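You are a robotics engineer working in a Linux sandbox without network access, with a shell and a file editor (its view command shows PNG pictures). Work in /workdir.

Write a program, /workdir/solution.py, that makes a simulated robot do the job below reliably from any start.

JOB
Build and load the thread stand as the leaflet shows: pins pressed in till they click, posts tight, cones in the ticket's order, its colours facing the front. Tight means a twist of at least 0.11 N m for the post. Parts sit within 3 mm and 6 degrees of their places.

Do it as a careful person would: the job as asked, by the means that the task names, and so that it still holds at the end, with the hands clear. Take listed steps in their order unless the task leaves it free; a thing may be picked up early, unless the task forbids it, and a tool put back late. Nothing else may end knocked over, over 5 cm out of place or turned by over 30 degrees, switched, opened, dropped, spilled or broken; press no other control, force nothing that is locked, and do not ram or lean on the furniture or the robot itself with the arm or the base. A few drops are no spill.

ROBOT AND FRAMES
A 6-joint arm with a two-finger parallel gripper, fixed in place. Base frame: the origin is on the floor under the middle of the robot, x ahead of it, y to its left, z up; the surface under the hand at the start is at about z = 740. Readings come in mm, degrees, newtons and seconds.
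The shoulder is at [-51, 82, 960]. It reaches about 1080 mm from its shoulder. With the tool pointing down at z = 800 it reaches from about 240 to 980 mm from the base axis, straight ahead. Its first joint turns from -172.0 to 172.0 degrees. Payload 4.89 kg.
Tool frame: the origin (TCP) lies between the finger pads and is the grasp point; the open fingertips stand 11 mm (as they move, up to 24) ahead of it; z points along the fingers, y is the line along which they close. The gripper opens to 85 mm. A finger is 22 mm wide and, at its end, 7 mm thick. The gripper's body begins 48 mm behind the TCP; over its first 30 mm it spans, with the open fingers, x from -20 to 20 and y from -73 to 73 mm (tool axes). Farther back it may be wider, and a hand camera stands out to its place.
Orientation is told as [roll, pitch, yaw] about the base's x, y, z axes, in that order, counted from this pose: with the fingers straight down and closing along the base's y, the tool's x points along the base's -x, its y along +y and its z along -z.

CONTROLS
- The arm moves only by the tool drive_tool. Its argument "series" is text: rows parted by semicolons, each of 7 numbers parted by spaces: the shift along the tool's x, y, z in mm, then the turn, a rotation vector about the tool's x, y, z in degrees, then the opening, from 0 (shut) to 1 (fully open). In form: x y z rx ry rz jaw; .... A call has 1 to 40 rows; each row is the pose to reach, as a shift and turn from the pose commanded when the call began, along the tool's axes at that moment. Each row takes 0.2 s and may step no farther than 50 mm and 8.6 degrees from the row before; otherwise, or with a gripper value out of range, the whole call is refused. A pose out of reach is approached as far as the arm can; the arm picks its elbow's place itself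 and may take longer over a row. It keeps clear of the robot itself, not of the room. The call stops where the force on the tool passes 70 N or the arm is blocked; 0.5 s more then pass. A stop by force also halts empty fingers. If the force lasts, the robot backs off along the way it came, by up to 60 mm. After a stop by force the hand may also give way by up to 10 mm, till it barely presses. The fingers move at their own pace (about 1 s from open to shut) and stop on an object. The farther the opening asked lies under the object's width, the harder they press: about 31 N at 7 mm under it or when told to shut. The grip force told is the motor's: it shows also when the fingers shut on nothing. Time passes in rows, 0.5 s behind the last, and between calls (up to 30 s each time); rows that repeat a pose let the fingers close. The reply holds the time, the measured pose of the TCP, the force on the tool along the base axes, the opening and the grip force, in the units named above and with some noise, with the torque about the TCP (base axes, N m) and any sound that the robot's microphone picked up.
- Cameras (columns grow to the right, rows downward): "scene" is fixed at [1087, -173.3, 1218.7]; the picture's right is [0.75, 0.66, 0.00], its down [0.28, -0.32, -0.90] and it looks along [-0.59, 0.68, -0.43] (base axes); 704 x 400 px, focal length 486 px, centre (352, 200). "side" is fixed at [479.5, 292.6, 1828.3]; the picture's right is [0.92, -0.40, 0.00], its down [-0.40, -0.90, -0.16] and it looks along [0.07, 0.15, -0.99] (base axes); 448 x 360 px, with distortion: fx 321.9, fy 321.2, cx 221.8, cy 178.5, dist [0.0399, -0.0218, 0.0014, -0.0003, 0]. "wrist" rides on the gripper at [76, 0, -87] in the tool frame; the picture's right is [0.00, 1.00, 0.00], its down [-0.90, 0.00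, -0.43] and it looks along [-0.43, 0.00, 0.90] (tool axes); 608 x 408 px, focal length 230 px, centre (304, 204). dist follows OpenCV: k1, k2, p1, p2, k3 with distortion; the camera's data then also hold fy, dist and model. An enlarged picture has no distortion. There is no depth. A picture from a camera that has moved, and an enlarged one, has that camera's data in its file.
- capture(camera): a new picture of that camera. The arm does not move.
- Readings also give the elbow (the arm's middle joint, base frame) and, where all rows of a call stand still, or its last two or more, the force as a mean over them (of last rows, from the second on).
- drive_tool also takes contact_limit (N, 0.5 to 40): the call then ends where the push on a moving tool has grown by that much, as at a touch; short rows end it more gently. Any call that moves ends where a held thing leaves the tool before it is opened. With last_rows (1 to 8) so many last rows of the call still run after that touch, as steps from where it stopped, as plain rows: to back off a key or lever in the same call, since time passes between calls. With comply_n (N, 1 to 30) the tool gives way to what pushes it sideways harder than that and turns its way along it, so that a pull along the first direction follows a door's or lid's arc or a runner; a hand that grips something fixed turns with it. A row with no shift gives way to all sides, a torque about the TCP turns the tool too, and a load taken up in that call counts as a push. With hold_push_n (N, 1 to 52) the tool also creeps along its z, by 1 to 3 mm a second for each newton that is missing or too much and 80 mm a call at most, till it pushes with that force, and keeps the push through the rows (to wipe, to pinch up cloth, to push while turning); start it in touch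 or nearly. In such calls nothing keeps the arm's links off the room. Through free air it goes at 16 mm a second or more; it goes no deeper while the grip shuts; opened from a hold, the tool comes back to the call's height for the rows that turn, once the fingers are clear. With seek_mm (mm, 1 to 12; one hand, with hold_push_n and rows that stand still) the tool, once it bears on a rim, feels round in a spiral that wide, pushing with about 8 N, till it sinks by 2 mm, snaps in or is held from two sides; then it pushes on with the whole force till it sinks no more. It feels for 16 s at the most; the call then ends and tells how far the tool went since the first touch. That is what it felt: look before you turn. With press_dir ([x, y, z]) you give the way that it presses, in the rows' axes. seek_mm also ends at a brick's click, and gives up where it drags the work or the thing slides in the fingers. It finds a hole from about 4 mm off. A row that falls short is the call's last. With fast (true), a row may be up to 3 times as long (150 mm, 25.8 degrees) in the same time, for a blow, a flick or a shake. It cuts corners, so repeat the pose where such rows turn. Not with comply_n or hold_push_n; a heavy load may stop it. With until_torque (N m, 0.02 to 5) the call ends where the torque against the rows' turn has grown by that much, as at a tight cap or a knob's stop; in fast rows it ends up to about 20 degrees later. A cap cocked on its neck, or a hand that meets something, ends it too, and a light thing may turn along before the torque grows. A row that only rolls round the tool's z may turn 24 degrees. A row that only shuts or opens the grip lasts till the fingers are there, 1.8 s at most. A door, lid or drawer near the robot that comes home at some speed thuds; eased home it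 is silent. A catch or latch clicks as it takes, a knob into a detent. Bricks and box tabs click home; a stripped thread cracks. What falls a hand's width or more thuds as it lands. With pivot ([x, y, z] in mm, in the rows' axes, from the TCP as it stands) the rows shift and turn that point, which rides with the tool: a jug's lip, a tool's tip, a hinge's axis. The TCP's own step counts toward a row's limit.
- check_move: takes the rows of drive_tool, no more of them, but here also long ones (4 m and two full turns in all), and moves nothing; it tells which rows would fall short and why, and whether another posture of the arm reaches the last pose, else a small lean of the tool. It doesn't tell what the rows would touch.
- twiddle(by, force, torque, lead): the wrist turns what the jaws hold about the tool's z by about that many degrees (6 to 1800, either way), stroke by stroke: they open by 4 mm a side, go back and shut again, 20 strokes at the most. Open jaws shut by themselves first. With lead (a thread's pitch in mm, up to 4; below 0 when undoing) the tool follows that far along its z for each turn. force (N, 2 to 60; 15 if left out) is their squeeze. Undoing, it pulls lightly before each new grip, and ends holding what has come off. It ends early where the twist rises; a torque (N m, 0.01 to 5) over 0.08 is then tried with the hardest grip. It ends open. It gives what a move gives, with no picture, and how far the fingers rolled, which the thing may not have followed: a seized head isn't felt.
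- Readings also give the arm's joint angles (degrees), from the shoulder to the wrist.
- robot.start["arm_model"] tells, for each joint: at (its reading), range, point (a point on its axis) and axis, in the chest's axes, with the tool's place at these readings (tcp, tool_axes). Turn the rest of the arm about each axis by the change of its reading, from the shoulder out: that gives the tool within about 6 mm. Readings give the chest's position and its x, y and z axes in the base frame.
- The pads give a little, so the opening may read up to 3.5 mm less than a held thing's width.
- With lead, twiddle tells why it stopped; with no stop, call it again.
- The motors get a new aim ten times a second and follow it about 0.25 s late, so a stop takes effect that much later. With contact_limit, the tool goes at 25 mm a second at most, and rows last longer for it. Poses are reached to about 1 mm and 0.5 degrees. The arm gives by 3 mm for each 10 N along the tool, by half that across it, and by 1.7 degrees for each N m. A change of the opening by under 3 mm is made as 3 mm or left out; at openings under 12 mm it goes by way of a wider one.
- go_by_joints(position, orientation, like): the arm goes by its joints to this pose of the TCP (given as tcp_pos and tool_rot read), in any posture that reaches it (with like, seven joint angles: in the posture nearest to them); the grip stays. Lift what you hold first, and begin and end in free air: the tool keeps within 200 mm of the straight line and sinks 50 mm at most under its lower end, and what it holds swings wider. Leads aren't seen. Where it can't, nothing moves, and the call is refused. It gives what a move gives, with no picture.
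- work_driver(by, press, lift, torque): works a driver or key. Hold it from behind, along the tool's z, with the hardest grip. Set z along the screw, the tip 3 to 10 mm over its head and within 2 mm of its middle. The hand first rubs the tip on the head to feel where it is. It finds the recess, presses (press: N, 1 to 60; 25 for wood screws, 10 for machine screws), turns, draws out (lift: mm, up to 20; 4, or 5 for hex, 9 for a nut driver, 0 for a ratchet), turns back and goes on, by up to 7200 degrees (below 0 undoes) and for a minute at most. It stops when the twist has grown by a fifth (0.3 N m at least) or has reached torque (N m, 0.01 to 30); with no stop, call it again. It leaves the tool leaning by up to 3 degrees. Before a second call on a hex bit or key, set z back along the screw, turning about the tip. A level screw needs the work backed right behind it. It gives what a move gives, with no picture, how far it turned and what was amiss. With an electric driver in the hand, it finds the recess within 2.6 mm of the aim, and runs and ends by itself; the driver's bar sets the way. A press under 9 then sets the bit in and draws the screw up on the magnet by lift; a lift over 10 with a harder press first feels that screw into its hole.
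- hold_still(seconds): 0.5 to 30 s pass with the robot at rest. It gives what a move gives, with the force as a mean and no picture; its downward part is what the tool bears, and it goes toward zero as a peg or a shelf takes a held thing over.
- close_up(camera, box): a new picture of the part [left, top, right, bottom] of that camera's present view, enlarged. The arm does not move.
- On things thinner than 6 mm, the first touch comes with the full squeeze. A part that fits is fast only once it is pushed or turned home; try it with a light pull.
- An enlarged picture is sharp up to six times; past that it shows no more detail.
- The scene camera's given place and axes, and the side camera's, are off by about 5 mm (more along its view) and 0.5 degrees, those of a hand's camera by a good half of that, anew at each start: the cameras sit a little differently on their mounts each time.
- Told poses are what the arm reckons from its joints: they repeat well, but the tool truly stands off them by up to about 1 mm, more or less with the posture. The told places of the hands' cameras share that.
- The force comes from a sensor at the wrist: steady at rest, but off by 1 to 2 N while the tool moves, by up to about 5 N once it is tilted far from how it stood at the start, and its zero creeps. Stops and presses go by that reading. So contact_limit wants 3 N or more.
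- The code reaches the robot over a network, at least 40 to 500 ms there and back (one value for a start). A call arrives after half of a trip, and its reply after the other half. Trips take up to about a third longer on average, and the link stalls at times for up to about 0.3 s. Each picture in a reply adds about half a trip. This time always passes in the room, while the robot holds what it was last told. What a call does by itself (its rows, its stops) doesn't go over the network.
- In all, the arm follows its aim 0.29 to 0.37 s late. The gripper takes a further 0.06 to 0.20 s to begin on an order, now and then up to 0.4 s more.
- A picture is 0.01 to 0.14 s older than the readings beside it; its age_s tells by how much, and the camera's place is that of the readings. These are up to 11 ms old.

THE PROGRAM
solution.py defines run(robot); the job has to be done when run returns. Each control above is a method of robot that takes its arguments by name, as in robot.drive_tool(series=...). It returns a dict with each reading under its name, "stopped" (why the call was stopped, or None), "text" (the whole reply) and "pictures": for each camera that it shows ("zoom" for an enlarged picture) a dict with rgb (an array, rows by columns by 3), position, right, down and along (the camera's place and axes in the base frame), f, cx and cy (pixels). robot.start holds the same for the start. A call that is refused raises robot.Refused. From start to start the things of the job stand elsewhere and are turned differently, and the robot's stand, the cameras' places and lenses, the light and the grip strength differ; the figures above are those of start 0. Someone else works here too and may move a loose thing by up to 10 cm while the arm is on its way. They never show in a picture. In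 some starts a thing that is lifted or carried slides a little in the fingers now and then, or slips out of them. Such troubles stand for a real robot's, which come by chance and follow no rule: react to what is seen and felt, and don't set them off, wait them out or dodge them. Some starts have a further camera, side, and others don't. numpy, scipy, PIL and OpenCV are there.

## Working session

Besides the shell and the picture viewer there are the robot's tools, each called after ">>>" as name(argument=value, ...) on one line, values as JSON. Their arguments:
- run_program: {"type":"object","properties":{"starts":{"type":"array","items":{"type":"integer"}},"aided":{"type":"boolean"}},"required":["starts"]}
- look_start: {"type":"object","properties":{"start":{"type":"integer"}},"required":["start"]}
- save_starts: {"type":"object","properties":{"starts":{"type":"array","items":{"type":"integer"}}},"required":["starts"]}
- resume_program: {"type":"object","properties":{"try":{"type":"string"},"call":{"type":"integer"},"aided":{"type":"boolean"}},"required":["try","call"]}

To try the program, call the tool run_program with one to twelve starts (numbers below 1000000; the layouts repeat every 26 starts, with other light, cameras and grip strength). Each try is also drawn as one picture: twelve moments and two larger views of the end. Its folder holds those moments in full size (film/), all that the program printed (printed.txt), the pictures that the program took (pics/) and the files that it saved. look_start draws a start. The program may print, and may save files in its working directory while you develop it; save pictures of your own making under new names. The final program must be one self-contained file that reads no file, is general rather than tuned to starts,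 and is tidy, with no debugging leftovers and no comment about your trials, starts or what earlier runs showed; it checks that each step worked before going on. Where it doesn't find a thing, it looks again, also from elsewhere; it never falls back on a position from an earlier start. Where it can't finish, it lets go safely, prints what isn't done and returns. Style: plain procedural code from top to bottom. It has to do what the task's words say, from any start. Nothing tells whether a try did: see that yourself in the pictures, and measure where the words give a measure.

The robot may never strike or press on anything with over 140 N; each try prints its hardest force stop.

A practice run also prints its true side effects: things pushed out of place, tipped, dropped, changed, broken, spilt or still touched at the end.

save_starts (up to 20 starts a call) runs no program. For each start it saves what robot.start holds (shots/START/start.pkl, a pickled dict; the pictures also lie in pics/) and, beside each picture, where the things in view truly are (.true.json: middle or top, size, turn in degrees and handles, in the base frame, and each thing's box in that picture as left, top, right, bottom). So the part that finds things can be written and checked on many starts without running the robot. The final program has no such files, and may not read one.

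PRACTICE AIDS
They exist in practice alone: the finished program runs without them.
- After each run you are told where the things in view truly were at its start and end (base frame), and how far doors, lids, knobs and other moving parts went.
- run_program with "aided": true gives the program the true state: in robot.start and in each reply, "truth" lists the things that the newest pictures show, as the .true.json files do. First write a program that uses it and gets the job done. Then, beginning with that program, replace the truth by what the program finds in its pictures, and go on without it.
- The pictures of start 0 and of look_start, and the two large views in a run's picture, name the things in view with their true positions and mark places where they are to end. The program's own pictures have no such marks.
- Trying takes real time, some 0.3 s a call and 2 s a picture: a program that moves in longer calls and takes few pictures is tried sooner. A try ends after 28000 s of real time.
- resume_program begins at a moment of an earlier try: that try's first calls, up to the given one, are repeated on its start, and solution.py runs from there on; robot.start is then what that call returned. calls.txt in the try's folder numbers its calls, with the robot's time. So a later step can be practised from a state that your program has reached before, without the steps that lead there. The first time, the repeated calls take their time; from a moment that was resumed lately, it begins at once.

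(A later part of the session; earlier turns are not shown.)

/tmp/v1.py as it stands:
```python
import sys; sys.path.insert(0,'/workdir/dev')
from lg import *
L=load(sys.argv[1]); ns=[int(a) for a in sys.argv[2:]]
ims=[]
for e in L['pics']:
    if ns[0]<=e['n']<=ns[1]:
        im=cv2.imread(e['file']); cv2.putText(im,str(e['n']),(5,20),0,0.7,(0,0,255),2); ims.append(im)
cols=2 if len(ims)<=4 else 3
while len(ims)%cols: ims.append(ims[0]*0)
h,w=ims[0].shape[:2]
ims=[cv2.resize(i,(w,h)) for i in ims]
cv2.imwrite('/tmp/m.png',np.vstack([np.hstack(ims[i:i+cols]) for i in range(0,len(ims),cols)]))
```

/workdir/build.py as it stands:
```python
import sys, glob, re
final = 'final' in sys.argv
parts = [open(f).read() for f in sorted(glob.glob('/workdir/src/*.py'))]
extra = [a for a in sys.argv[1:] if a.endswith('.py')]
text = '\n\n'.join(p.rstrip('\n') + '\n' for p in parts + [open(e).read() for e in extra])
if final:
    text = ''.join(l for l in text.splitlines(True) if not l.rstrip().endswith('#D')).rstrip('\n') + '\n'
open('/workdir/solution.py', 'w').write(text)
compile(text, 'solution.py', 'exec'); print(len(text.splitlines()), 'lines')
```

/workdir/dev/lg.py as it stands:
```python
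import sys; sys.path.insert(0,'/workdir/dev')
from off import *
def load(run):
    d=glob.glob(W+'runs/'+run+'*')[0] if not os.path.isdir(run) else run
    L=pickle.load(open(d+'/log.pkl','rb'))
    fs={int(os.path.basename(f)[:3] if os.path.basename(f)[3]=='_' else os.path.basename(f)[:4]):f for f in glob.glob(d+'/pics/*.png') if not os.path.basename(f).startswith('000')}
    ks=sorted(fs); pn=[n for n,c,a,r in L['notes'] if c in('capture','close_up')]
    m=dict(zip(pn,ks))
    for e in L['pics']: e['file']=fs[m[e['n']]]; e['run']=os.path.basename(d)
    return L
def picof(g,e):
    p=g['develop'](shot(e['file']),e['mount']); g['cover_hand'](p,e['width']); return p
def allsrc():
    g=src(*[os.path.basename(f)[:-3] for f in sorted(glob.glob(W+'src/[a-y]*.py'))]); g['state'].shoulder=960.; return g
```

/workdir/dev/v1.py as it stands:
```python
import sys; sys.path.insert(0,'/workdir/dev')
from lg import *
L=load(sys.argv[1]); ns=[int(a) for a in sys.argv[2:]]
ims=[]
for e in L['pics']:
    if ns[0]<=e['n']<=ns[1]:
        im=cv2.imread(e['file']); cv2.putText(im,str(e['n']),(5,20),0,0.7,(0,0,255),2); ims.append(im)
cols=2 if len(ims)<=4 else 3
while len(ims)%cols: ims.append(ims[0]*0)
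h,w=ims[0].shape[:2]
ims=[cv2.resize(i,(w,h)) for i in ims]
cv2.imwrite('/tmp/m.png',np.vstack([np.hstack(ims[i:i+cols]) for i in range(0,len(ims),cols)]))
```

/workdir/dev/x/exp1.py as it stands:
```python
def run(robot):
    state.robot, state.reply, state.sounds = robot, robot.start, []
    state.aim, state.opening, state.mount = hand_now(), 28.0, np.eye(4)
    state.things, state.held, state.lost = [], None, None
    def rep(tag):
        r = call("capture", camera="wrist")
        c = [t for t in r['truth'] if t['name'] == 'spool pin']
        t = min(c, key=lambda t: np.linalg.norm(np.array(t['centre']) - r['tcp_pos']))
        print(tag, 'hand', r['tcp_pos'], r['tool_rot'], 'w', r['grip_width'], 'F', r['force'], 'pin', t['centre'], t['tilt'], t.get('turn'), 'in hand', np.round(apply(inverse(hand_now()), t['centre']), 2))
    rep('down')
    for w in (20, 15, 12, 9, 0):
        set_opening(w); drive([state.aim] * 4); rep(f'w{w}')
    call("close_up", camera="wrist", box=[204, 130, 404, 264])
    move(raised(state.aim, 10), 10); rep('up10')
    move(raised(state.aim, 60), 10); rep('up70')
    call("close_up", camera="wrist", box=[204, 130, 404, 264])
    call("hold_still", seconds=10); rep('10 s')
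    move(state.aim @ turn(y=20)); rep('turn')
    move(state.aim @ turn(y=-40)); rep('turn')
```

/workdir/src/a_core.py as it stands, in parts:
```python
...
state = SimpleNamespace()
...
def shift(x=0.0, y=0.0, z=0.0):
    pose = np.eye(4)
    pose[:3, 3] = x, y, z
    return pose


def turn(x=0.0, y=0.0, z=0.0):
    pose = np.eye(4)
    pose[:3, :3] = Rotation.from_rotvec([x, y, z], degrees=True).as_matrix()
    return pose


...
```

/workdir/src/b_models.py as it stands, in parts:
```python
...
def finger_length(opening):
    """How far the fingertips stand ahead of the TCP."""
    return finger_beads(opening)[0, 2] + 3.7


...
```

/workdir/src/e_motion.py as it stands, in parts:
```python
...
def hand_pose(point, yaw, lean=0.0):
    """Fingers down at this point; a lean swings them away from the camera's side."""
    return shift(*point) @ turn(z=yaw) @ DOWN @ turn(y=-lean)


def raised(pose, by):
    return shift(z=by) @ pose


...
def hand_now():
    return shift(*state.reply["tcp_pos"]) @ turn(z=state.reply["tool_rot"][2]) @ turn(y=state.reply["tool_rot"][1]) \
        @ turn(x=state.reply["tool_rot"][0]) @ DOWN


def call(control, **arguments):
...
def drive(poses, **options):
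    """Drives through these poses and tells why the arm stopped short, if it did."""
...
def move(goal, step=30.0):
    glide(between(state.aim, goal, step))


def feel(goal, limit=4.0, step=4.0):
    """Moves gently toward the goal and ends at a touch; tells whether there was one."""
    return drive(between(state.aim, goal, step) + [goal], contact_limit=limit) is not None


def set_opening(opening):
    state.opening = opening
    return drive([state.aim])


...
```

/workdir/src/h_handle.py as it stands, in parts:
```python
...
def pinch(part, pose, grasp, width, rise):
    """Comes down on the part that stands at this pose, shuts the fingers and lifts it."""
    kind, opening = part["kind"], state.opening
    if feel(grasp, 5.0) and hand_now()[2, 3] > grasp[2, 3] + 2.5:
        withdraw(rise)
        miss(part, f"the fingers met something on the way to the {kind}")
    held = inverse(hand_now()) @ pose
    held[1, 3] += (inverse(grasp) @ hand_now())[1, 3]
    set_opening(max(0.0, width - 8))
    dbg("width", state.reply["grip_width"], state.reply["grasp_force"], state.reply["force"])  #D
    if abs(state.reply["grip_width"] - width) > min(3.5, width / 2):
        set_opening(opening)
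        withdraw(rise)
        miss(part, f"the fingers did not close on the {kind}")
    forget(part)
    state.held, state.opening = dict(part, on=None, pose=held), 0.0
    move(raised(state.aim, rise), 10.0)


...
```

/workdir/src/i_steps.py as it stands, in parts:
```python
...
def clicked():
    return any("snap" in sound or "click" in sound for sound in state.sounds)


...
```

```bash
cd /workdir && sed -n '/grasp ticket/,$p' runs/019_start41/dbg.txt | cut -c1-220 | head -20; echo; sed -n '1,/grasp post/p' runs/019_start41/dbg.txt | cut -c1-180 | tail -n +3 | head -90
```

```text
[594] grasp ticket 17.97 (np.float64(137.9517492563095), 0)
[597] locate ticket 0.84 [0.54, -0.01] e[0.0, -0.2, 0.0]t0/0
[600] width 2.2 29.4 [0.4, 0.1, 1.5]
[603]     drive_tool stopped in row 4:..pose is now the measured one [] [544.2, 404.8, 852.4] [0.7, 0.9, 1.5] 0.0
[603] TROUBLE the ticket slipped out of the fingers
[608] base 0.58 0.57 [0.16, 0.18, 0.32]
[617] found ticket 0.75e[0.2, -0.0, 1.0]t90/90 0.75e[0.3, 0.1, 1.2]t90/90 0.32e[165.5, 8.2, 19.0]t90/90
[625] found ticket 1.00e[-0.3, 0.5, 0.2]t90/90 1.00e[-0.2, 0.6, 0.3]t90/90 1.00e[-0.2, 0.6, 0.3]t90/90
[625] FAILED the fallen ticket lies where the fingers cannot get at it

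[41] grasp pin 18.5 (np.float64(360.19548580937766), 0)
[44] locate pin 0.96 [0.8, -0.0] e[-0.5, 0.6, 0.5]t0/0
[47] width 11.5 26.8 [0.2, 0.1, 1.0]
[48] place pin 10.81 3.84
[52] base 0.82 0.75 [0.59, -0.47, -0.19]
[53] hole 1.0 [0.16, -0.12]
[55]     drive_tool stopped in row 19..as far along as the tool got [] [694.9, 423.9, 800.3] [0.6, 0.4, 1.4] 11.5
[55] touch 4.8 [-0.47, 0.82]
[56]     drive_tool None..None ['heard: snap'] [695.3, 424.1, 795.1] [-6.5, -3.6, 25.1] 11.5
[56] pushed -0.4 [-6.5, -3.6, 25.1] ['heard: snap']
[61] grasp pin 18.17 (np.float64(330.19548580937766), 0)
[64] locate pin 0.98 [0.61, -0.25] e[-0.3, -0.2, 0.5]t0/0
[67] width 11.5 23.5 [0.3, 0.0, 0.9]
[68] place pin 10.31 3.81
[72] base 0.86 0.84 [0.22, -0.33, -0.11]
[73] hole 1.0 [-0.05, 0.21]
[75]     drive_tool stopped in row 20..as far along as the tool got [] [651.3, 467.7, 800.1] [1.4, 0.5, 0.6] 11.5
[75] touch 5.1 [-0.64, 0.43]
[76]     drive_tool None..None ['heard: snap'] [651.5, 467.8, 794.1] [-6.3, -3.7, 25.5] 11.5
[76] pushed -0.9 [-6.3, -3.7, 25.5] ['heard: snap']
[81] grasp pin 18.17 (np.float64(120.19548580937763), 0)
[84] locate pin 0.96 [-0.04, 0.08] e[-1.1, 0.2, 0.5]t0/0
[87] width 11.5 21.5 [0.0, -0.1, 1.3]
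[88] place pin 10.94 3.79
[92] base 0.8 0.78 [-0.18, -0.42, 0.01]
[93] hole 1.0 [0.06, 0.13]
[95]     drive_tool stopped in row 18..as far along as the tool got [] [607.2, 510.8, 805.0] [0.4, 0.0, 2.0] 11.5
[95] touch 9.4 [0.08, 0.22]
[96]     drive_tool None..None ['heard: snap'] [607.7, 511.5, 786.4] [-2.8, 0.8, 17.0] 11.5
[96] pushed -9.2 [-2.8, 0.8, 17.0] ['heard: snap']
[101] grasp pin 18.67 (np.float64(75.19548580937763), 0)
[104] locate pin 0.98 [0.4, 0.6] e[-0.5, 1.1, 0.5]t0/0
[107] width 11.9 23.6 [0.4, 0.0, 0.8]
[108] place pin 10.72 3.65
[112] base 0.76 0.72 [-0.43, -0.06, 0.1]
[113] hole 1.0 [0.1, 0.2]
[115]     drive_tool stopped in row 18..as far along as the tool got [] [563.3, 555.0, 801.7] [0.7, 1.2, -2.9] 11.9
[115] touch 6.3 [-0.12, 0.52]
[116] pushed 0.9 [-1.9, 1.9, 26.0] []
[121]     drive_tool stopped in row 14..as far along as the tool got [] [563.5, 554.0, 845.9] [0.4, 0.3, 1.5] 0.0
[121] pat pin 4.99
[122]     drive_tool stopped in row 17..as far along as the tool got [] [565.1, 555.9, 844.8] [0.0, -0.2, 3.7] 0.0
[122] pressed 3.89 [0.0, -0.2, 3.7] []
[123] pressed 3.09 [1.9, -2.9, 38.3] []
[124] TROUBLE the pin did not go home
[129] base 0.91 0.9 [-0.05, 0.32, -0.1]
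[138] found pin 0.94e[-0.5, 0.5, 1.0]t7/7 0.92e[-0.1, 0.6, 4.9]t172/7 0.22e[124.0, 158.9, -42.5]t42/7
[146] found pin 0.97e[-0.4, 0.5, 1.1]t7/7 0.97e[-0.4, 0.3, 0.8]t7/7 0.92e[-0.1, 0.8, 5.0]t172/7
[146] upright 0.64 749.32 e[-0.5, 0.4, -3.2]t0/7
[146] grasp pin 18.28 (np.float64(375.19548580937766), 0)
[149] locate pin 0.64 [0.93, -0.27] e[0.5, 0.2, -3.2]t0/7
[149] TROUBLE the pin is not where it was seen
[154] base 0.9 0.9 [0.15, 0.4, 0.02]
[163] found pin 0.94e[-0.1, 0.2, 1.0]t7/7 0.88e[0.2, 0.7, 6.1]t172/7 0.37e[63.2, 34.9, -33.2]t81/0
[171] found pin 0.98e[-0.2, 0.5, 0.8]t7/7 0.98e[-0.3, 0.5, 1.0]t7/7 0.92e[0.0, 1.0, 5.2]t172/7
[171] upright 0.56 752.27 e[-1.0, 0.2, -0.2]t0/7
[171] grasp pin 18.5 (np.float64(90.19548580937763), 0)
[174] locate pin 0.76 [3.79, 3.35] e[2.8, 3.5, -0.2]t0/7
[177] width 11.9 22.9 [0.5, 0.4, 1.5]
[178] place pin 10.51 0.3
[181] base 0.77 0.73 [-0.48, -0.02, -0.01]
[182] hole 0.89 [0.18, 0.21]
[184]     drive_tool stopped in row 17..as far along as the tool got [] [563.1, 553.9, 807.0] [0.8, 0.5, 2.0] 11.9
[184] touch 11.87 [0.61, 0.01]
[185] pushed 9.37 [0.5, 2.2, 25.1] []
[191] TROUBLE the pin is not in its place
[196] base 0.9 0.9 [-0.14, 0.27, -0.02]
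[205] found pin 0.86e[-0.0, 0.1, 0.1]t91/90 0.85e[-0.0, 0.2, 0.2]t91/90 0.80e[0.1, 0.4, 0.2]t89/90
[213] found pin 0.92e[0.2, -0.0, 0.1]t90/90 0.91e[-0.0, -0.1, -0.1]t90/90 0.80e[0.2, 0.2, -0.0]t90/90
[213] rescue pin False 90.42 swing 20.0 70.42 12 [25.68, -0.0, 33.22]
[217] width 11.5 35.3 [0.0, 0.2, 1.3]
[218] set down pin True -19.58 67.0 90.0 [-270.88, -70.38, 8.96]
[222]     drive_tool stopped in row 18..as far along as the tool got [] [387.3, 630.2, 768.8] [0.4, 1.3, 1.4] 11.5
[222] touch -0.16
[229] base 0.91 0.91 [-0.16, 0.2, 0.06]
[238] found pin 0.80e[-0.5, -1.0, -0.0]t90/90 0.73e[-1.5, -0.7, 0.1]t90/90 -0.02e[-182.4, -158.2, 0.0]t90/90
[246] found pin 0.89e[-0.3, -0.1, -0.8]t90/90 0.80e[-1.2, 0.2, -0.9]t91/90 -0.00e[35.2, -45.6, 89.7]t161/90
[246] rescue pin True 90.0 swing 45.0 45.0 12 [-25.23, 0.0, 54.02]
[250] width 11.5 25.5 [-0.2, 0.6, 1.3]
[251] place pin 9.75 135.03
[256] base 0.8 0.8 [0.25, 0.1, 0.01]
[257] hole 0.49 [0.43, -0.01]
[259]     drive_tool stopped in row 19..as far along as the tool got [] [543.1, 554.4, 813.0] [0.7, 1.1, 3.0] 11.5
[259] touch 9.0 [6.58, -0.47]
[266] TROUBLE the pin is not in its place
[271] base 0.93 0.92 [-0.08, 0.21, -0.02]
[280] found pin 0.78e[-0.8, 0.4, -0.2]t108/108 0.78e[-0.6, 0.6, -0.2]t107/108 0.72e[-0.2, 1.2, -0.6]t72/108
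[288] found pin 0.85e[-0.5, 0.6, 0.2]t107/108 0.77e[-0.3, 1.0, -0.1]t73/108 0.03e[-42.4, -39.6, 69.9]t28/108
[288] rescue pin False 107.49 swing 0.0 107.49 12 [33.38, -0.0, 10.97]
[292] width 11.5 35.4 [0.4, 0.6, 1.1]
```

```bash
cd /workdir && python3 /tmp/v1.py 019_start41 619 625; python3 - <<'EOF'
import sys; sys.path.insert(0,'/workdir/dev')
from lg import *
L=load('019_start41')
print([t for t in L['pics'][-1]['truth'] if 'ticket' in t['name']])
print([t for e in L['pics'] if e['n']==597 for t in e['truth'] if 'ticket' in t['name']])
for n,c,a,r in L['notes']:
    if n in (47,48,55,56,107,108,115,116,600,601,602,603): print(n,c,r['grasp_force'],r['grip_width'],r['tcp_pos'])
print(L['notes'][602][3]['text'])
EOF
grep -h "ticket " runs/019_start{38,40,52,53,54,55}/dbg.txt | grep -v "grasp\|locate\|\[\[" | cut -c1-130 | head -40
```

```text
[{'name': 'colour ticket', 'centre': [516.0, 381.0, 741.0], 'size': [60.0, 2.0, 48.0], 'yaw': -42.0, 'tilt': 90, 'foot_top_z': [740.0, 742.0]}]
[{'name': 'colour ticket', 'centre': [481.0, 346.0, 772.0], 'size': [60.0, 2.0, 48.0], 'yaw': -42.0, 'tilt': 0, 'foot_top_z': [748.0, 796.0]}]
47 drive_tool 26.8 11.5 [480.8, 665.2, 801.5]
48 drive_tool 25.9 11.5 [480.4, 664.9, 853.1]
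55 drive_tool 26.3 11.5 [694.9, 423.9, 800.3]
56 drive_tool 26.8 11.5 [695.3, 424.1, 795.1]
107 drive_tool 23.6 11.9 [381.0, 778.9, 801.5]
108 drive_tool 23.1 11.9 [380.9, 778.7, 853.0]
115 drive_tool 23.4 11.9 [563.3, 555.0, 801.7]
116 drive_tool 22.7 11.5 [565.1, 556.6, 796.3]
600 drive_tool 29.4 2.2 [481.2, 346.0, 798.3]
601 drive_tool 29.7 2.2 [480.8, 346.1, 838.4]
602 drive_tool 29.9 2.2 [480.9, 346.1, 852.1]
603 drive_tool 27.4 0.0 [544.2, 404.8, 852.4]
clock: 1521.3
tcp_pos: [544.2, 404.8, 852.4]
tool_rot: [-15.3, -0.4, 135.6]
force: [0.7, 0.9, 1.5]
torque: [-0.1, 0.14, -0.02]
grip_width: 0.0
grasp_force: 27.4
joint angles: [25.4, 25.5, 0.0, 110.6, 150.4, 84.4, -109.4]
elbow: [221.9, 85.1, 1344.2]
joints allow a turn about the tool's z of: [280.0, -60.0]
chest position: [-0.2, -0.0, 960.0]
chest axes: [[1.0, 0.0, 0.0], [0.0, 1.0, 0.0], [0.0, 0.0, 1.0]]
stopped in row 4: the held thing left the tool; the commanded pose is now the measured one
[347] ticket slid -2.05
[350] ticket 13 False [-0.84, 0.35, 12.54, 15.2, 0.25, 0.02] [1.2, 0.6, 1.1]
[351] ticket 9 False [0.21, 0.07, 9.81, 12.1, -0.06, 0.06] [-0.4, 1.8, 2.6]
[352] ticket 6 False [-0.3, -0.15, 5.71, 8.2, 0.04, 0.15] [-1.0, 1.6, 1.5]
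[353] ticket -2 True [-0.43, -0.08, 0.66, 4.6, 0.12, 0.04] [-0.2, 0.2, 0.6]
[353] ticket slid -2.05
[356] ticket 13 False [-0.54, -0.29, 13.03, 15.1, 0.1, -0.09] [0.0, -0.3, -0.1]
[357] ticket 9 False [0.16, -0.6, 8.78, 11.9, 0.1, -0.08] [-0.5, -0.6, -0.4]
[358] ticket 6 False [0.1, -0.37, 6.08, 7.9, 0.0, -0.07] [-0.7, -0.8, -0.5]
[359] ticket -2 True [-0.08, -0.24, -0.38, 3.9, -0.2, 0.05] [-0.6, -0.6, -0.2]
[407] ticket slid -2.16
[410] ticket 13 False [-0.01, 0.97, 12.96, 15.2, 0.07, 0.04] [-0.2, -0.9, 0.1]
[411] ticket 9 False [0.13, 0.03, 9.22, 12.1, 0.07, 0.06] [-0.1, -0.8, 0.1]
[412] ticket 6 False [0.04, -0.12, 6.19, 8.0, -0.32, 0.1] [-0.2, -0.8, 0.2]
[413] ticket -2 True [0.08, 0.04, 0.14, 4.2, -0.11, 0.2] [0.9, 0.2, 0.6]
[346] ticket slid -1.48
[349] ticket 13 False [0.4, 0.27, 12.93, 15.2, 0.03, -0.12] [-0.3, 0.0, -0.8]
[350] ticket 9 False [0.08, 0.67, 9.14, 12.3, -0.15, 0.19] [1.0, 1.3, 1.1]
[351] ticket 6 True [-0.34, 1.17, 6.13, 8.4, 0.21, -0.26] [1.4, 0.8, 0.4]
[346] ticket slid -1.74
[349] ticket 13 False [0.2, -0.09, 12.81, 15.0, -0.03, 0.26] [0.3, 0.7, 0.7]
[350] ticket 9 False [0.5, -0.55, 9.26, 11.8, -0.05, 0.26] [-0.3, 1.0, 0.8]
[351] ticket 6 False [-0.4, 0.03, 6.01, 8.2, -0.1, -0.24] [0.6, -0.2, 0.7]
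[352] ticket -2 True [0.0, 0.25, 0.17, 4.7, -0.09, -0.03] [-0.3, 0.6, 1.2]
[352] ticket slid -1.93
[355] ticket 13 False [-0.24, 0.03, 13.47, 15.3, 0.02, -0.03] [-1.4, 0.0, -0.7]
[356] ticket 9 False [0.23, 0.39, 8.64, 12.3, 0.03, -0.03] [-0.5, 1.1, 0.4]
[357] ticket 6 False [0.09, 0.49, 6.81, 8.2, -0.23, 0.19] [-0.2, 1.2, 0.8]
[358] ticket -2 True [0.36, 0.67, 3.05, 5.7, 0.18, 0.27] [2.2, 2.6, -1.1]
```

View /tmp/m.png

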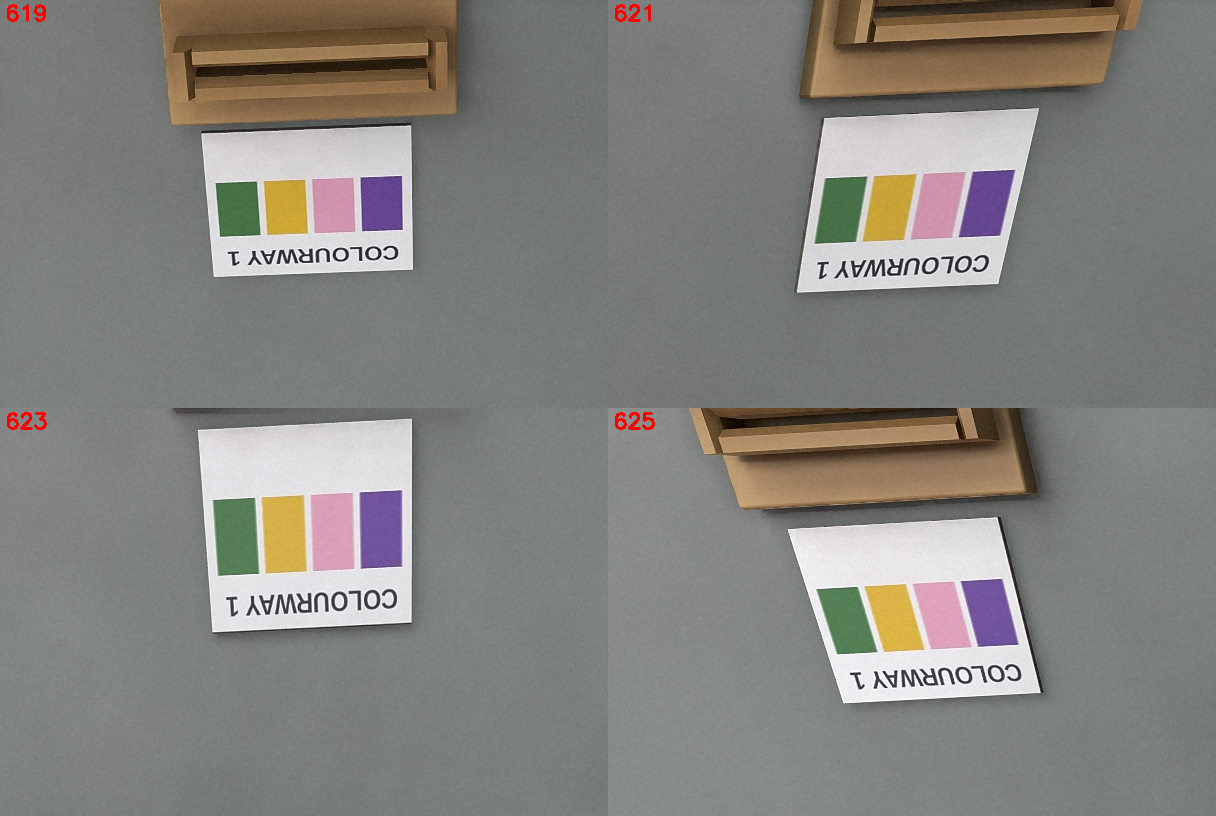

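```bash
cd /workdir && for d in runs/017_* runs/019_*; do echo $d $(grep -h "\] width" $d/dbg.txt | awk '{printf "%.0f:%.0f ", $3, $4}' | cut -c1-150); done; python3 - <<'EOF'
import sys; sys.path.insert(0,'/workdir/dev')
from lg import *
for s in (38,41):
    L=load(f'019_start{s}')
    print([(round(e['width']),[r['grasp_force'] for n,c,a,r in L['notes'] if n==e['n']][0]) for e in L['pics'] if e['held']])
EOF
```

```text
runs/017_start34 12:34 12:35 12:35 12:35 12:35 69:35 12:35 12:35 12:35 12:35 12:35 12:35 12:34 12:35 0:18
runs/017_start35 12:33 12:33 12:32 10:33 12:33 69:33 12:33 12:33 12:32 12:33 12:33 12:33 12:33 12:33 12:33 12:33 69:32 12:33 0:25 12:33 12:33 12:32
runs/017_start36 12:41 69:41 12:40 12:41 12:41 12:41 12:40 12:41 12:41 12:40 12:41 12:41 12:41 22:41 21:41 22:41 22:41 25:40 25:41 25:41 25:41 24:41 39:41 40:40 40:40
runs/017_start37 12:38 12:38 12:39 12:39 12:39 69:38 12:38 12:38 12:39 12:39 12:38 12:39 12:38 12:39 12:39 12:39 12:39 69:39 12:39 12:39 12:39 22:39 22:39 22:38 0:29 0
runs/019_start38 12:20 12:30 12:20 12:20 22:30 22:29 25:29 24:30 25:29 24:29 39:29 40:29 39:29 40:29 22:30 2:24
runs/019_start39 12:22 12:21 12:22 12:22 21:31 21:32 25:31 25:31 25:31 25:31 39:31 40:31 39:30 40:32 22:31 2:25
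runs/019_start40 12:45 12:31 12:32 12:34 22:44 22:44 24:43 25:44 25:43 24:43 39:44 39:44 40:44 40:44 22:44 2:39
runs/019_start41 12:27 12:24 12:22 12:24 12:23 12:35 12:26 12:35 12:23 22:35 22:35 25:35 25:35 25:35 25:35 40:35 40:35 40:35 39:35 40:35 22:35 2:29
runs/019_start52 12:25 12:27 12:22 12:22 12:27 22:22 22:22 24:29 24:29 25:29 25:26 40:28 40:29 40:29 40:29 40:29 22:29 2:30
runs/019_start53 12:24 12:22 12:22 12:23 21:33 21:33 25:33 25:33 24:33 25:33 39:33 40:32 39:33 39:33 22:33 2:28
runs/019_start54 12:23 12:24 12:23 12:21 22:22 22:21 24:24 24:24 25:24 24:24 40:24 40:24 40:24 39:24 22:24 2:25
runs/019_start55 12:38 12:24 12:26 12:27 22:37 22:37 25:37 25:37 25:37 25:37 39:36 40:37 39:38 40:37 22:37 2:31
[(12, 19.3), (12, 19.3), (12, 29.5), (12, 29.5), (12, 20.2), (12, 20.2), (12, 20.6), (12, 20.6), (22, 29.2), (22, 29.9), (25, 29.1), (24, 29.1), (25, 29.2), (24, 29.3), (39, 29.3), (40, 29.3), (39, 29.5), (40, 29.3), (22, 29.4), (2, 23.4)]
[(12, 26.0), (12, 26.0), (12, 23.5), (12, 23.5), (12, 21.6), (12, 21.6), (12, 23.4), (12, 23.4), (12, 22.4), (12, 22.4), (12, 24.8), (12, 24.8), (12, 22.9), (12, 22.9), (22, 34.7), (22, 34.8), (25, 34.9), (25, 34.8), (25, 35.6), (25, 35.2), (40, 34.6), (40, 34.7), (39, 34.9), (40, 35.1), (22, 35.1)]
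```

```bash
cd /workdir && sed -i 's/set_opening(max(0.0, width - 8))/set_opening(0.0 if width < 45 else width - 12)/' src/h_handle.py && cat > dev/x/exp2.py <<'EOF'
def run(robot):
    state.robot, state.reply, state.sounds = robot, robot.start, []
    state.aim, state.opening, state.mount = hand_now(), 85.0, np.eye(4)
    state.shoulder = 960
    state.things, state.held, state.lost = [], None, None
    def rep(tag):
        r = call("capture", camera="wrist")
        t = [t for t in r['truth'] if 'ticket' in t['name']]
        print(tag, 'hand', r['tcp_pos'], r['tool_rot'], 'w', r['grip_width'], r['grasp_force'], 'F', r['force'], t and [t[0][k] for k in ('centre', 'tilt', 'yaw')], state.sounds)
    up = np.array([np.cos(np.radians(48)), np.sin(np.radians(48)), 0])
    p = np.array([516, 381, 741.]) + 10 * up
    g = hand_pose(p, 48) @ shift(z=0.6 - finger_length(60) + 1.2)
    move(raised(state.aim, 30)); state.opening = 68
    move(raised(g, 300)); move(raised(g, 20)); rep('above')
    print(feel(raised(g, -8), 3.0, 1.0)); rep('touch')
    z = hand_now()[2, 3] + finger_length(60) - finger_length(68) + 0.4
    move(raised(hand_now(), z - hand_now()[2, 3])); rep('up')
    set_opening(58.0); drive([state.aim] * 4); rep('shut')
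    move(raised(state.aim, 10), 3); rep('lift')
    move(raised(state.aim, 40), 10); rep('lift')
    call("close_up", camera="wrist", box=[154, 100, 454, 300])
    move(state.aim @ turn(y=45)); rep('turn')
    move(state.aim @ turn(y=-45)); rep('turn')
    move(raised(state.aim, -49), 10); set_opening(72); move(raised(state.aim, 100)); rep('end')
EOF
python3 build.py dev/x/exp2.py
```

```text
1861 lines
```

>>> resume_program(try="019_start41", call=625, aided=true)

```text
start 41: the program ran to its end; ended at 1595 s after 24 calls; force stops 0; side effects: none; picture: runs/020_start41/film.png
truly, at the start (base frame, mm): cone seat middle [387.0, 897.0, 751.0], turned -40.0 degrees; embroidery cone middle [761.0, 110.0, 783.0], turned 166.0 degrees; cone seat middle [269.0, 815.0, 751.0], turned -48.0 degrees; embroidery cone middle [786.0, 345.0, 783.0], turned -44.0 degrees; cone seat middle [439.0, 433.0, 751.0], turned 74.0 degrees; embroidery cone middle [699.0, 239.0, 783.0], turned -14.0 degrees; cone seat middle [341.0, 548.0, 751.0], turned -83.0 degrees; embroidery cone middle [872.0, 191.0, 783.0], turned -31.0 degrees; guide rail middle [704.0, 532.0, 746.0], turned -41.0 degrees; colour ticket middle [481.0, 346.0, 772.0], turned -42.0 degrees; spool pin middle [382.0, 777.0, 788.0], turned -49.0 degrees; spool pin middle [415.0, 740.0, 788.0], turned -49.0 degrees; spool pin middle [448.0, 702.0, 788.0], turned -49.0 degrees; spool pin middle [481.0, 664.0, 788.0], turned -49.0 degrees; post middle [437.0, 806.0, 826.0], turned -49.0 degrees; post middle [516.0, 715.0, 826.0], turned -49.0 degrees
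truly, at the end (base frame, mm): cone seat middle [696.0, 422.0, 771.0], turned -54.0 degrees; embroidery cone middle [565.0, 554.0, 808.0], turned 107.0 degrees; cone seat middle [652.0, 466.0, 771.0], turned -49.0 degrees; embroidery cone middle [608.0, 510.0, 808.0], turned -59.0 degrees; cone seat middle [564.0, 553.0, 771.0], turned 121.0 degrees; embroidery cone middle [653.0, 465.0, 808.0], turned 41.0 degrees; cone seat middle [608.0, 510.0, 771.0], turned -99.0 degrees; embroidery cone middle [697.0, 422.0, 808.0], turned 44.0 degrees; guide rail middle [630.0, 488.0, 916.0], turned -45.0 degrees; colour ticket middle [516.0, 380.0, 741.0], turned -42.0 degrees; spool pin middle [563.0, 553.0, 783.0], turned -179.0 degrees; spool pin middle [607.0, 510.0, 783.0], turned -118.0 degrees; spool pin middle [651.0, 466.0, 783.0], turned 31.0 degrees; spool pin middle [695.0, 422.0, 783.0], turned 1.0 degrees; post middle [524.0, 592.0, 843.0], turned -57.0 degrees; post middle [734.0, 384.0, 843.0], turned -43.0 degrees
above hand [523.3, 389.2, 778.7] [0.2, 0.1, 48.0] w 68.4 0.0 F [0.3, 0.2, 1.6] [[516.0, 381.0, 741.0], 90, -42.0] []
True
touch hand [523.9, 388.9, 757.2] [0.1, 0.1, 48.0] w 68.4 0.3 F [0.5, 0.3, 2.1] [[516.0, 381.0, 741.0], 90, -42.0] []
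up hand [523.9, 388.9, 759.3] [0.2, 0.1, 48.0] w 68.4 0.0 F [0.3, 0.4, 1.1] [[516.0, 381.0, 741.0], 90, -42.0] []
shut hand [523.9, 388.8, 759.8] [0.1, 0.1, 48.0] w 60.1 34.5 F [0.1, 0.4, 1.0] [[517.0, 380.0, 741.0], 90, -42.0] []
lift hand [523.7, 388.7, 769.5] [0.1, 0.1, 48.0] w 60.1 35.3 F [0.2, 0.2, 0.9] [[517.0, 379.0, 751.0], 90, -42.0] []
lift hand [523.5, 388.6, 809.6] [0.1, 0.0, 48.0] w 60.1 34.4 F [0.2, 0.2, 0.2] [[516.0, 379.0, 791.0], 90, -42.0] []
turn hand [524.4, 389.2, 818.1] [-0.3, 39.0, 48.2] w 60.1 35.2 F [-5.1, -4.7, 19.4] [[512.0, 373.0, 811.0], 129, -42.0] []
turn hand [522.7, 388.4, 809.9] [-0.1, -0.2, 48.2] w 60.1 34.7 F [0.4, 0.4, 1.0] [[516.0, 379.0, 791.0], 90, -42.0] []
end hand [523.5, 388.8, 860.4] [-0.1, -0.2, 48.2] w 72.4 0.0 F [0.5, -0.2, 0.0] [[516.0, 380.0, 741.0], 90, -42.0] []
```

```bash
cd /workdir && grep -n "width < 45" src/h_handle.py && python3 - <<'EOF'
import sys; sys.path.insert(0,'/workdir/dev')
from lg import *
L=load('019_start39')
for e in L['pics']:
    if 325<e['n']<370: print(e['n'],[(t['centre'],t['tilt']) for t in e['truth'] if 'rail' in t['name']])
for n,c,a,r in L['notes']:
    if 354<=n<=358: print(n,c,r['tcp_pos'],r['tool_rot'],r['force'])
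EOF
cat > dev/x/exp3.py <<'EOF'
def run(robot):
    state.robot, state.reply, state.sounds = robot, robot.start, []
    state.aim, state.opening, state.mount = hand_now(), 28.0, np.eye(4)
    state.shoulder = 960
    state.things, state.held, state.lost = [], None, None
    def rep(tag):
        r = call("capture", camera="wrist")
        t = min([t for t in r['truth'] if t['name'] == 'spool pin'], key=lambda t: np.linalg.norm(np.array(t['centre']) - r['tcp_pos']))
        print(tag, 'hand', r['tcp_pos'], r['tool_rot'], 'w', r['grip_width'], r['grasp_force'], 'F', r['force'], [t[k] for k in ('centre', 'tilt')], state.sounds)
    rep('released')
    top = np.array([563.5, 554.0, 841.0]); yaw = robot.start['tool_rot'][2]
    home = hand_pose(top, yaw)
    move(raised(state.aim, 60)); state.opening = 0; move(raised(home, 25)); drive([state.aim] * 5); rep('above')
    feel(raised(home, -5), 4.0, 2.0); rep('pat')
    for f in (10, 15, 20, 25, 30, 35, 40):
        drive([state.aim] * 10, hold_push_n=f); rep(f'push {f}')
        if clicked(): break
    move(raised(state.aim, 40)); rep('end')
EOF
python3 build.py dev/x/exp3.py
```

```text
88:    set_opening(0.0 if width < 45 else width - 12)
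329 [([595.0, 524.0, 945.0], 1)]
339 [([594.0, 523.0, 916.0], 0)]
342 [([594.0, 523.0, 916.0], 0)]
349 [([594.0, 523.0, 916.0], 0)]
364 [([596.0, 525.0, 924.0], 26)]
366 [([596.0, 525.0, 924.0], 26)]
369 [([596.0, 525.0, 924.0], 26)]
354 drive_tool [552.9, 481.9, 821.4] [14.9, -0.2, -45.1] [0.0, 0.5, 0.0]
355 drive_tool [554.1, 483.5, 817.8] [12.0, 0.1, -45.1] [-0.8, 0.0, 0.0]
356 drive_tool [554.0, 483.6, 910.1] [12.1, 0.1, -45.1] [0.0, 0.2, -0.7]
357 drive_tool [750.3, 240.2, 910.6] [-0.1, 0.2, 40.1] [-1.0, 0.5, -0.1]
358 drive_tool [750.5, 240.9, 835.3] [-0.1, 0.0, 40.0] [-1.0, 0.6, 0.1]
1855 lines
```

>>> resume_program(try="019_start41", call=117, aided=true)

```text
start 41: the program ran to its end; ended at 282 s after 23 calls; force stops 0; side effects: none; picture: runs/021_start41/film.png
truly, at the start (base frame, mm): cone seat middle [387.0, 897.0, 751.0], turned -40.0 degrees; embroidery cone middle [761.0, 110.0, 783.0], turned 166.0 degrees; cone seat middle [269.0, 815.0, 751.0], turned -48.0 degrees; embroidery cone middle [786.0, 345.0, 783.0], turned -44.0 degrees; cone seat middle [439.0, 433.0, 751.0], turned 74.0 degrees; embroidery cone middle [699.0, 239.0, 783.0], turned -14.0 degrees; cone seat middle [341.0, 548.0, 751.0], turned -83.0 degrees; embroidery cone middle [872.0, 191.0, 783.0], turned -31.0 degrees; guide rail middle [704.0, 532.0, 746.0], turned -41.0 degrees; colour ticket middle [481.0, 346.0, 772.0], turned -42.0 degrees; spool pin middle [382.0, 777.0, 788.0], turned -49.0 degrees; spool pin middle [415.0, 740.0, 788.0], turned -49.0 degrees; spool pin middle [448.0, 702.0, 788.0], turned -49.0 degrees; spool pin middle [481.0, 664.0, 788.0], turned -49.0 degrees; post middle [437.0, 806.0, 826.0], turned -49.0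 degrees; post middle [516.0, 715.0, 826.0], turned -49.0 degrees
truly, at the end (base frame, mm): cone seat middle [387.0, 897.0, 751.0], turned -40.0 degrees; embroidery cone middle [761.0, 110.0, 783.0], turned 166.0 degrees; cone seat middle [269.0, 815.0, 751.0], turned -48.0 degrees; embroidery cone middle [786.0, 345.0, 783.0], turned -44.0 degrees; cone seat middle [439.0, 433.0, 751.0], turned 74.0 degrees; embroidery cone middle [699.0, 239.0, 783.0], turned -14.0 degrees; cone seat middle [341.0, 548.0, 751.0], turned -83.0 degrees; embroidery cone middle [872.0, 191.0, 783.0], turned -31.0 degrees; guide rail middle [704.0, 532.0, 746.0], turned -41.0 degrees; colour ticket middle [481.0, 346.0, 772.0], turned -42.0 degrees; spool pin middle [567.0, 557.0, 787.0], turned -81.0 degrees; spool pin middle [607.0, 510.0, 783.0], turned -118.0 degrees; spool pin middle [651.0, 466.0, 783.0], turned 31.0 degrees; spool pin middle [695.0, 422.0, 783.0], turned 0.0 degrees; post middle [437.0, 806.0, 826.0], turned -49.0 degrees; post middle [516.0, 715.0, 826.0], turned -49.0 degrees
released hand [564.9, 556.6, 796.4] [0.1, -0.7, 48.8] w 27.7 0.1 F [0.4, -0.2, 0.9] [[566.0, 556.0, 787.0], 7] []
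above hand [563.2, 554.0, 865.5] [0.0, 0.0, 48.8] w 0.0 29.1 F [0.5, 0.0, 0.6] [[566.0, 556.0, 787.0], 7] []
pat hand [563.5, 554.1, 845.7] [0.0, 0.0, 48.8] w 0.0 26.0 F [0.5, 0.3, 1.6] [[566.0, 557.0, 787.0], 7] []
push 10 hand [564.5, 554.9, 845.4] [-0.1, -0.4, 48.8] w 0.0 25.9 F [0.7, 0.6, 10.0] [[567.0, 557.0, 787.0], 8] []
push 15 hand [564.7, 554.9, 845.2] [-0.1, -0.5, 48.8] w 0.0 26.0 F [1.1, 0.5, 13.8] [[567.0, 557.0, 787.0], 9] []
push 20 hand [565.9, 554.8, 844.7] [-0.1, -0.9, 48.8] w 0.0 26.0 F [1.7, 1.7, 20.6] [[567.0, 557.0, 787.0], 10] []
push 25 hand [565.8, 555.7, 844.2] [-0.1, -1.1, 48.8] w 0.0 25.5 F [2.1, 1.8, 24.6] [[567.0, 557.0, 786.0], 10] []
push 30 hand [566.2, 555.5, 844.0] [-0.2, -1.2, 48.8] w 0.0 26.0 F [1.3, 0.0, 30.1] [[568.0, 557.0, 786.0], 10] []
push 35 hand [566.8, 555.1, 843.9] [-0.2, -1.3, 48.8] w 0.0 26.0 F [0.5, -0.9, 34.3] [[568.0, 557.0, 786.0], 11] []
push 40 hand [566.7, 555.1, 843.9] [-0.3, -1.4, 48.7] w 0.0 25.6 F [1.3, -3.2, 39.8] [[568.0, 557.0, 786.0], 11] []
end hand [564.4, 554.5, 862.2] [0.0, 0.0, 48.8] w 0.0 28.9 F [0.5, 0.0, 0.1] [[567.0, 557.0, 787.0], 8] []
```

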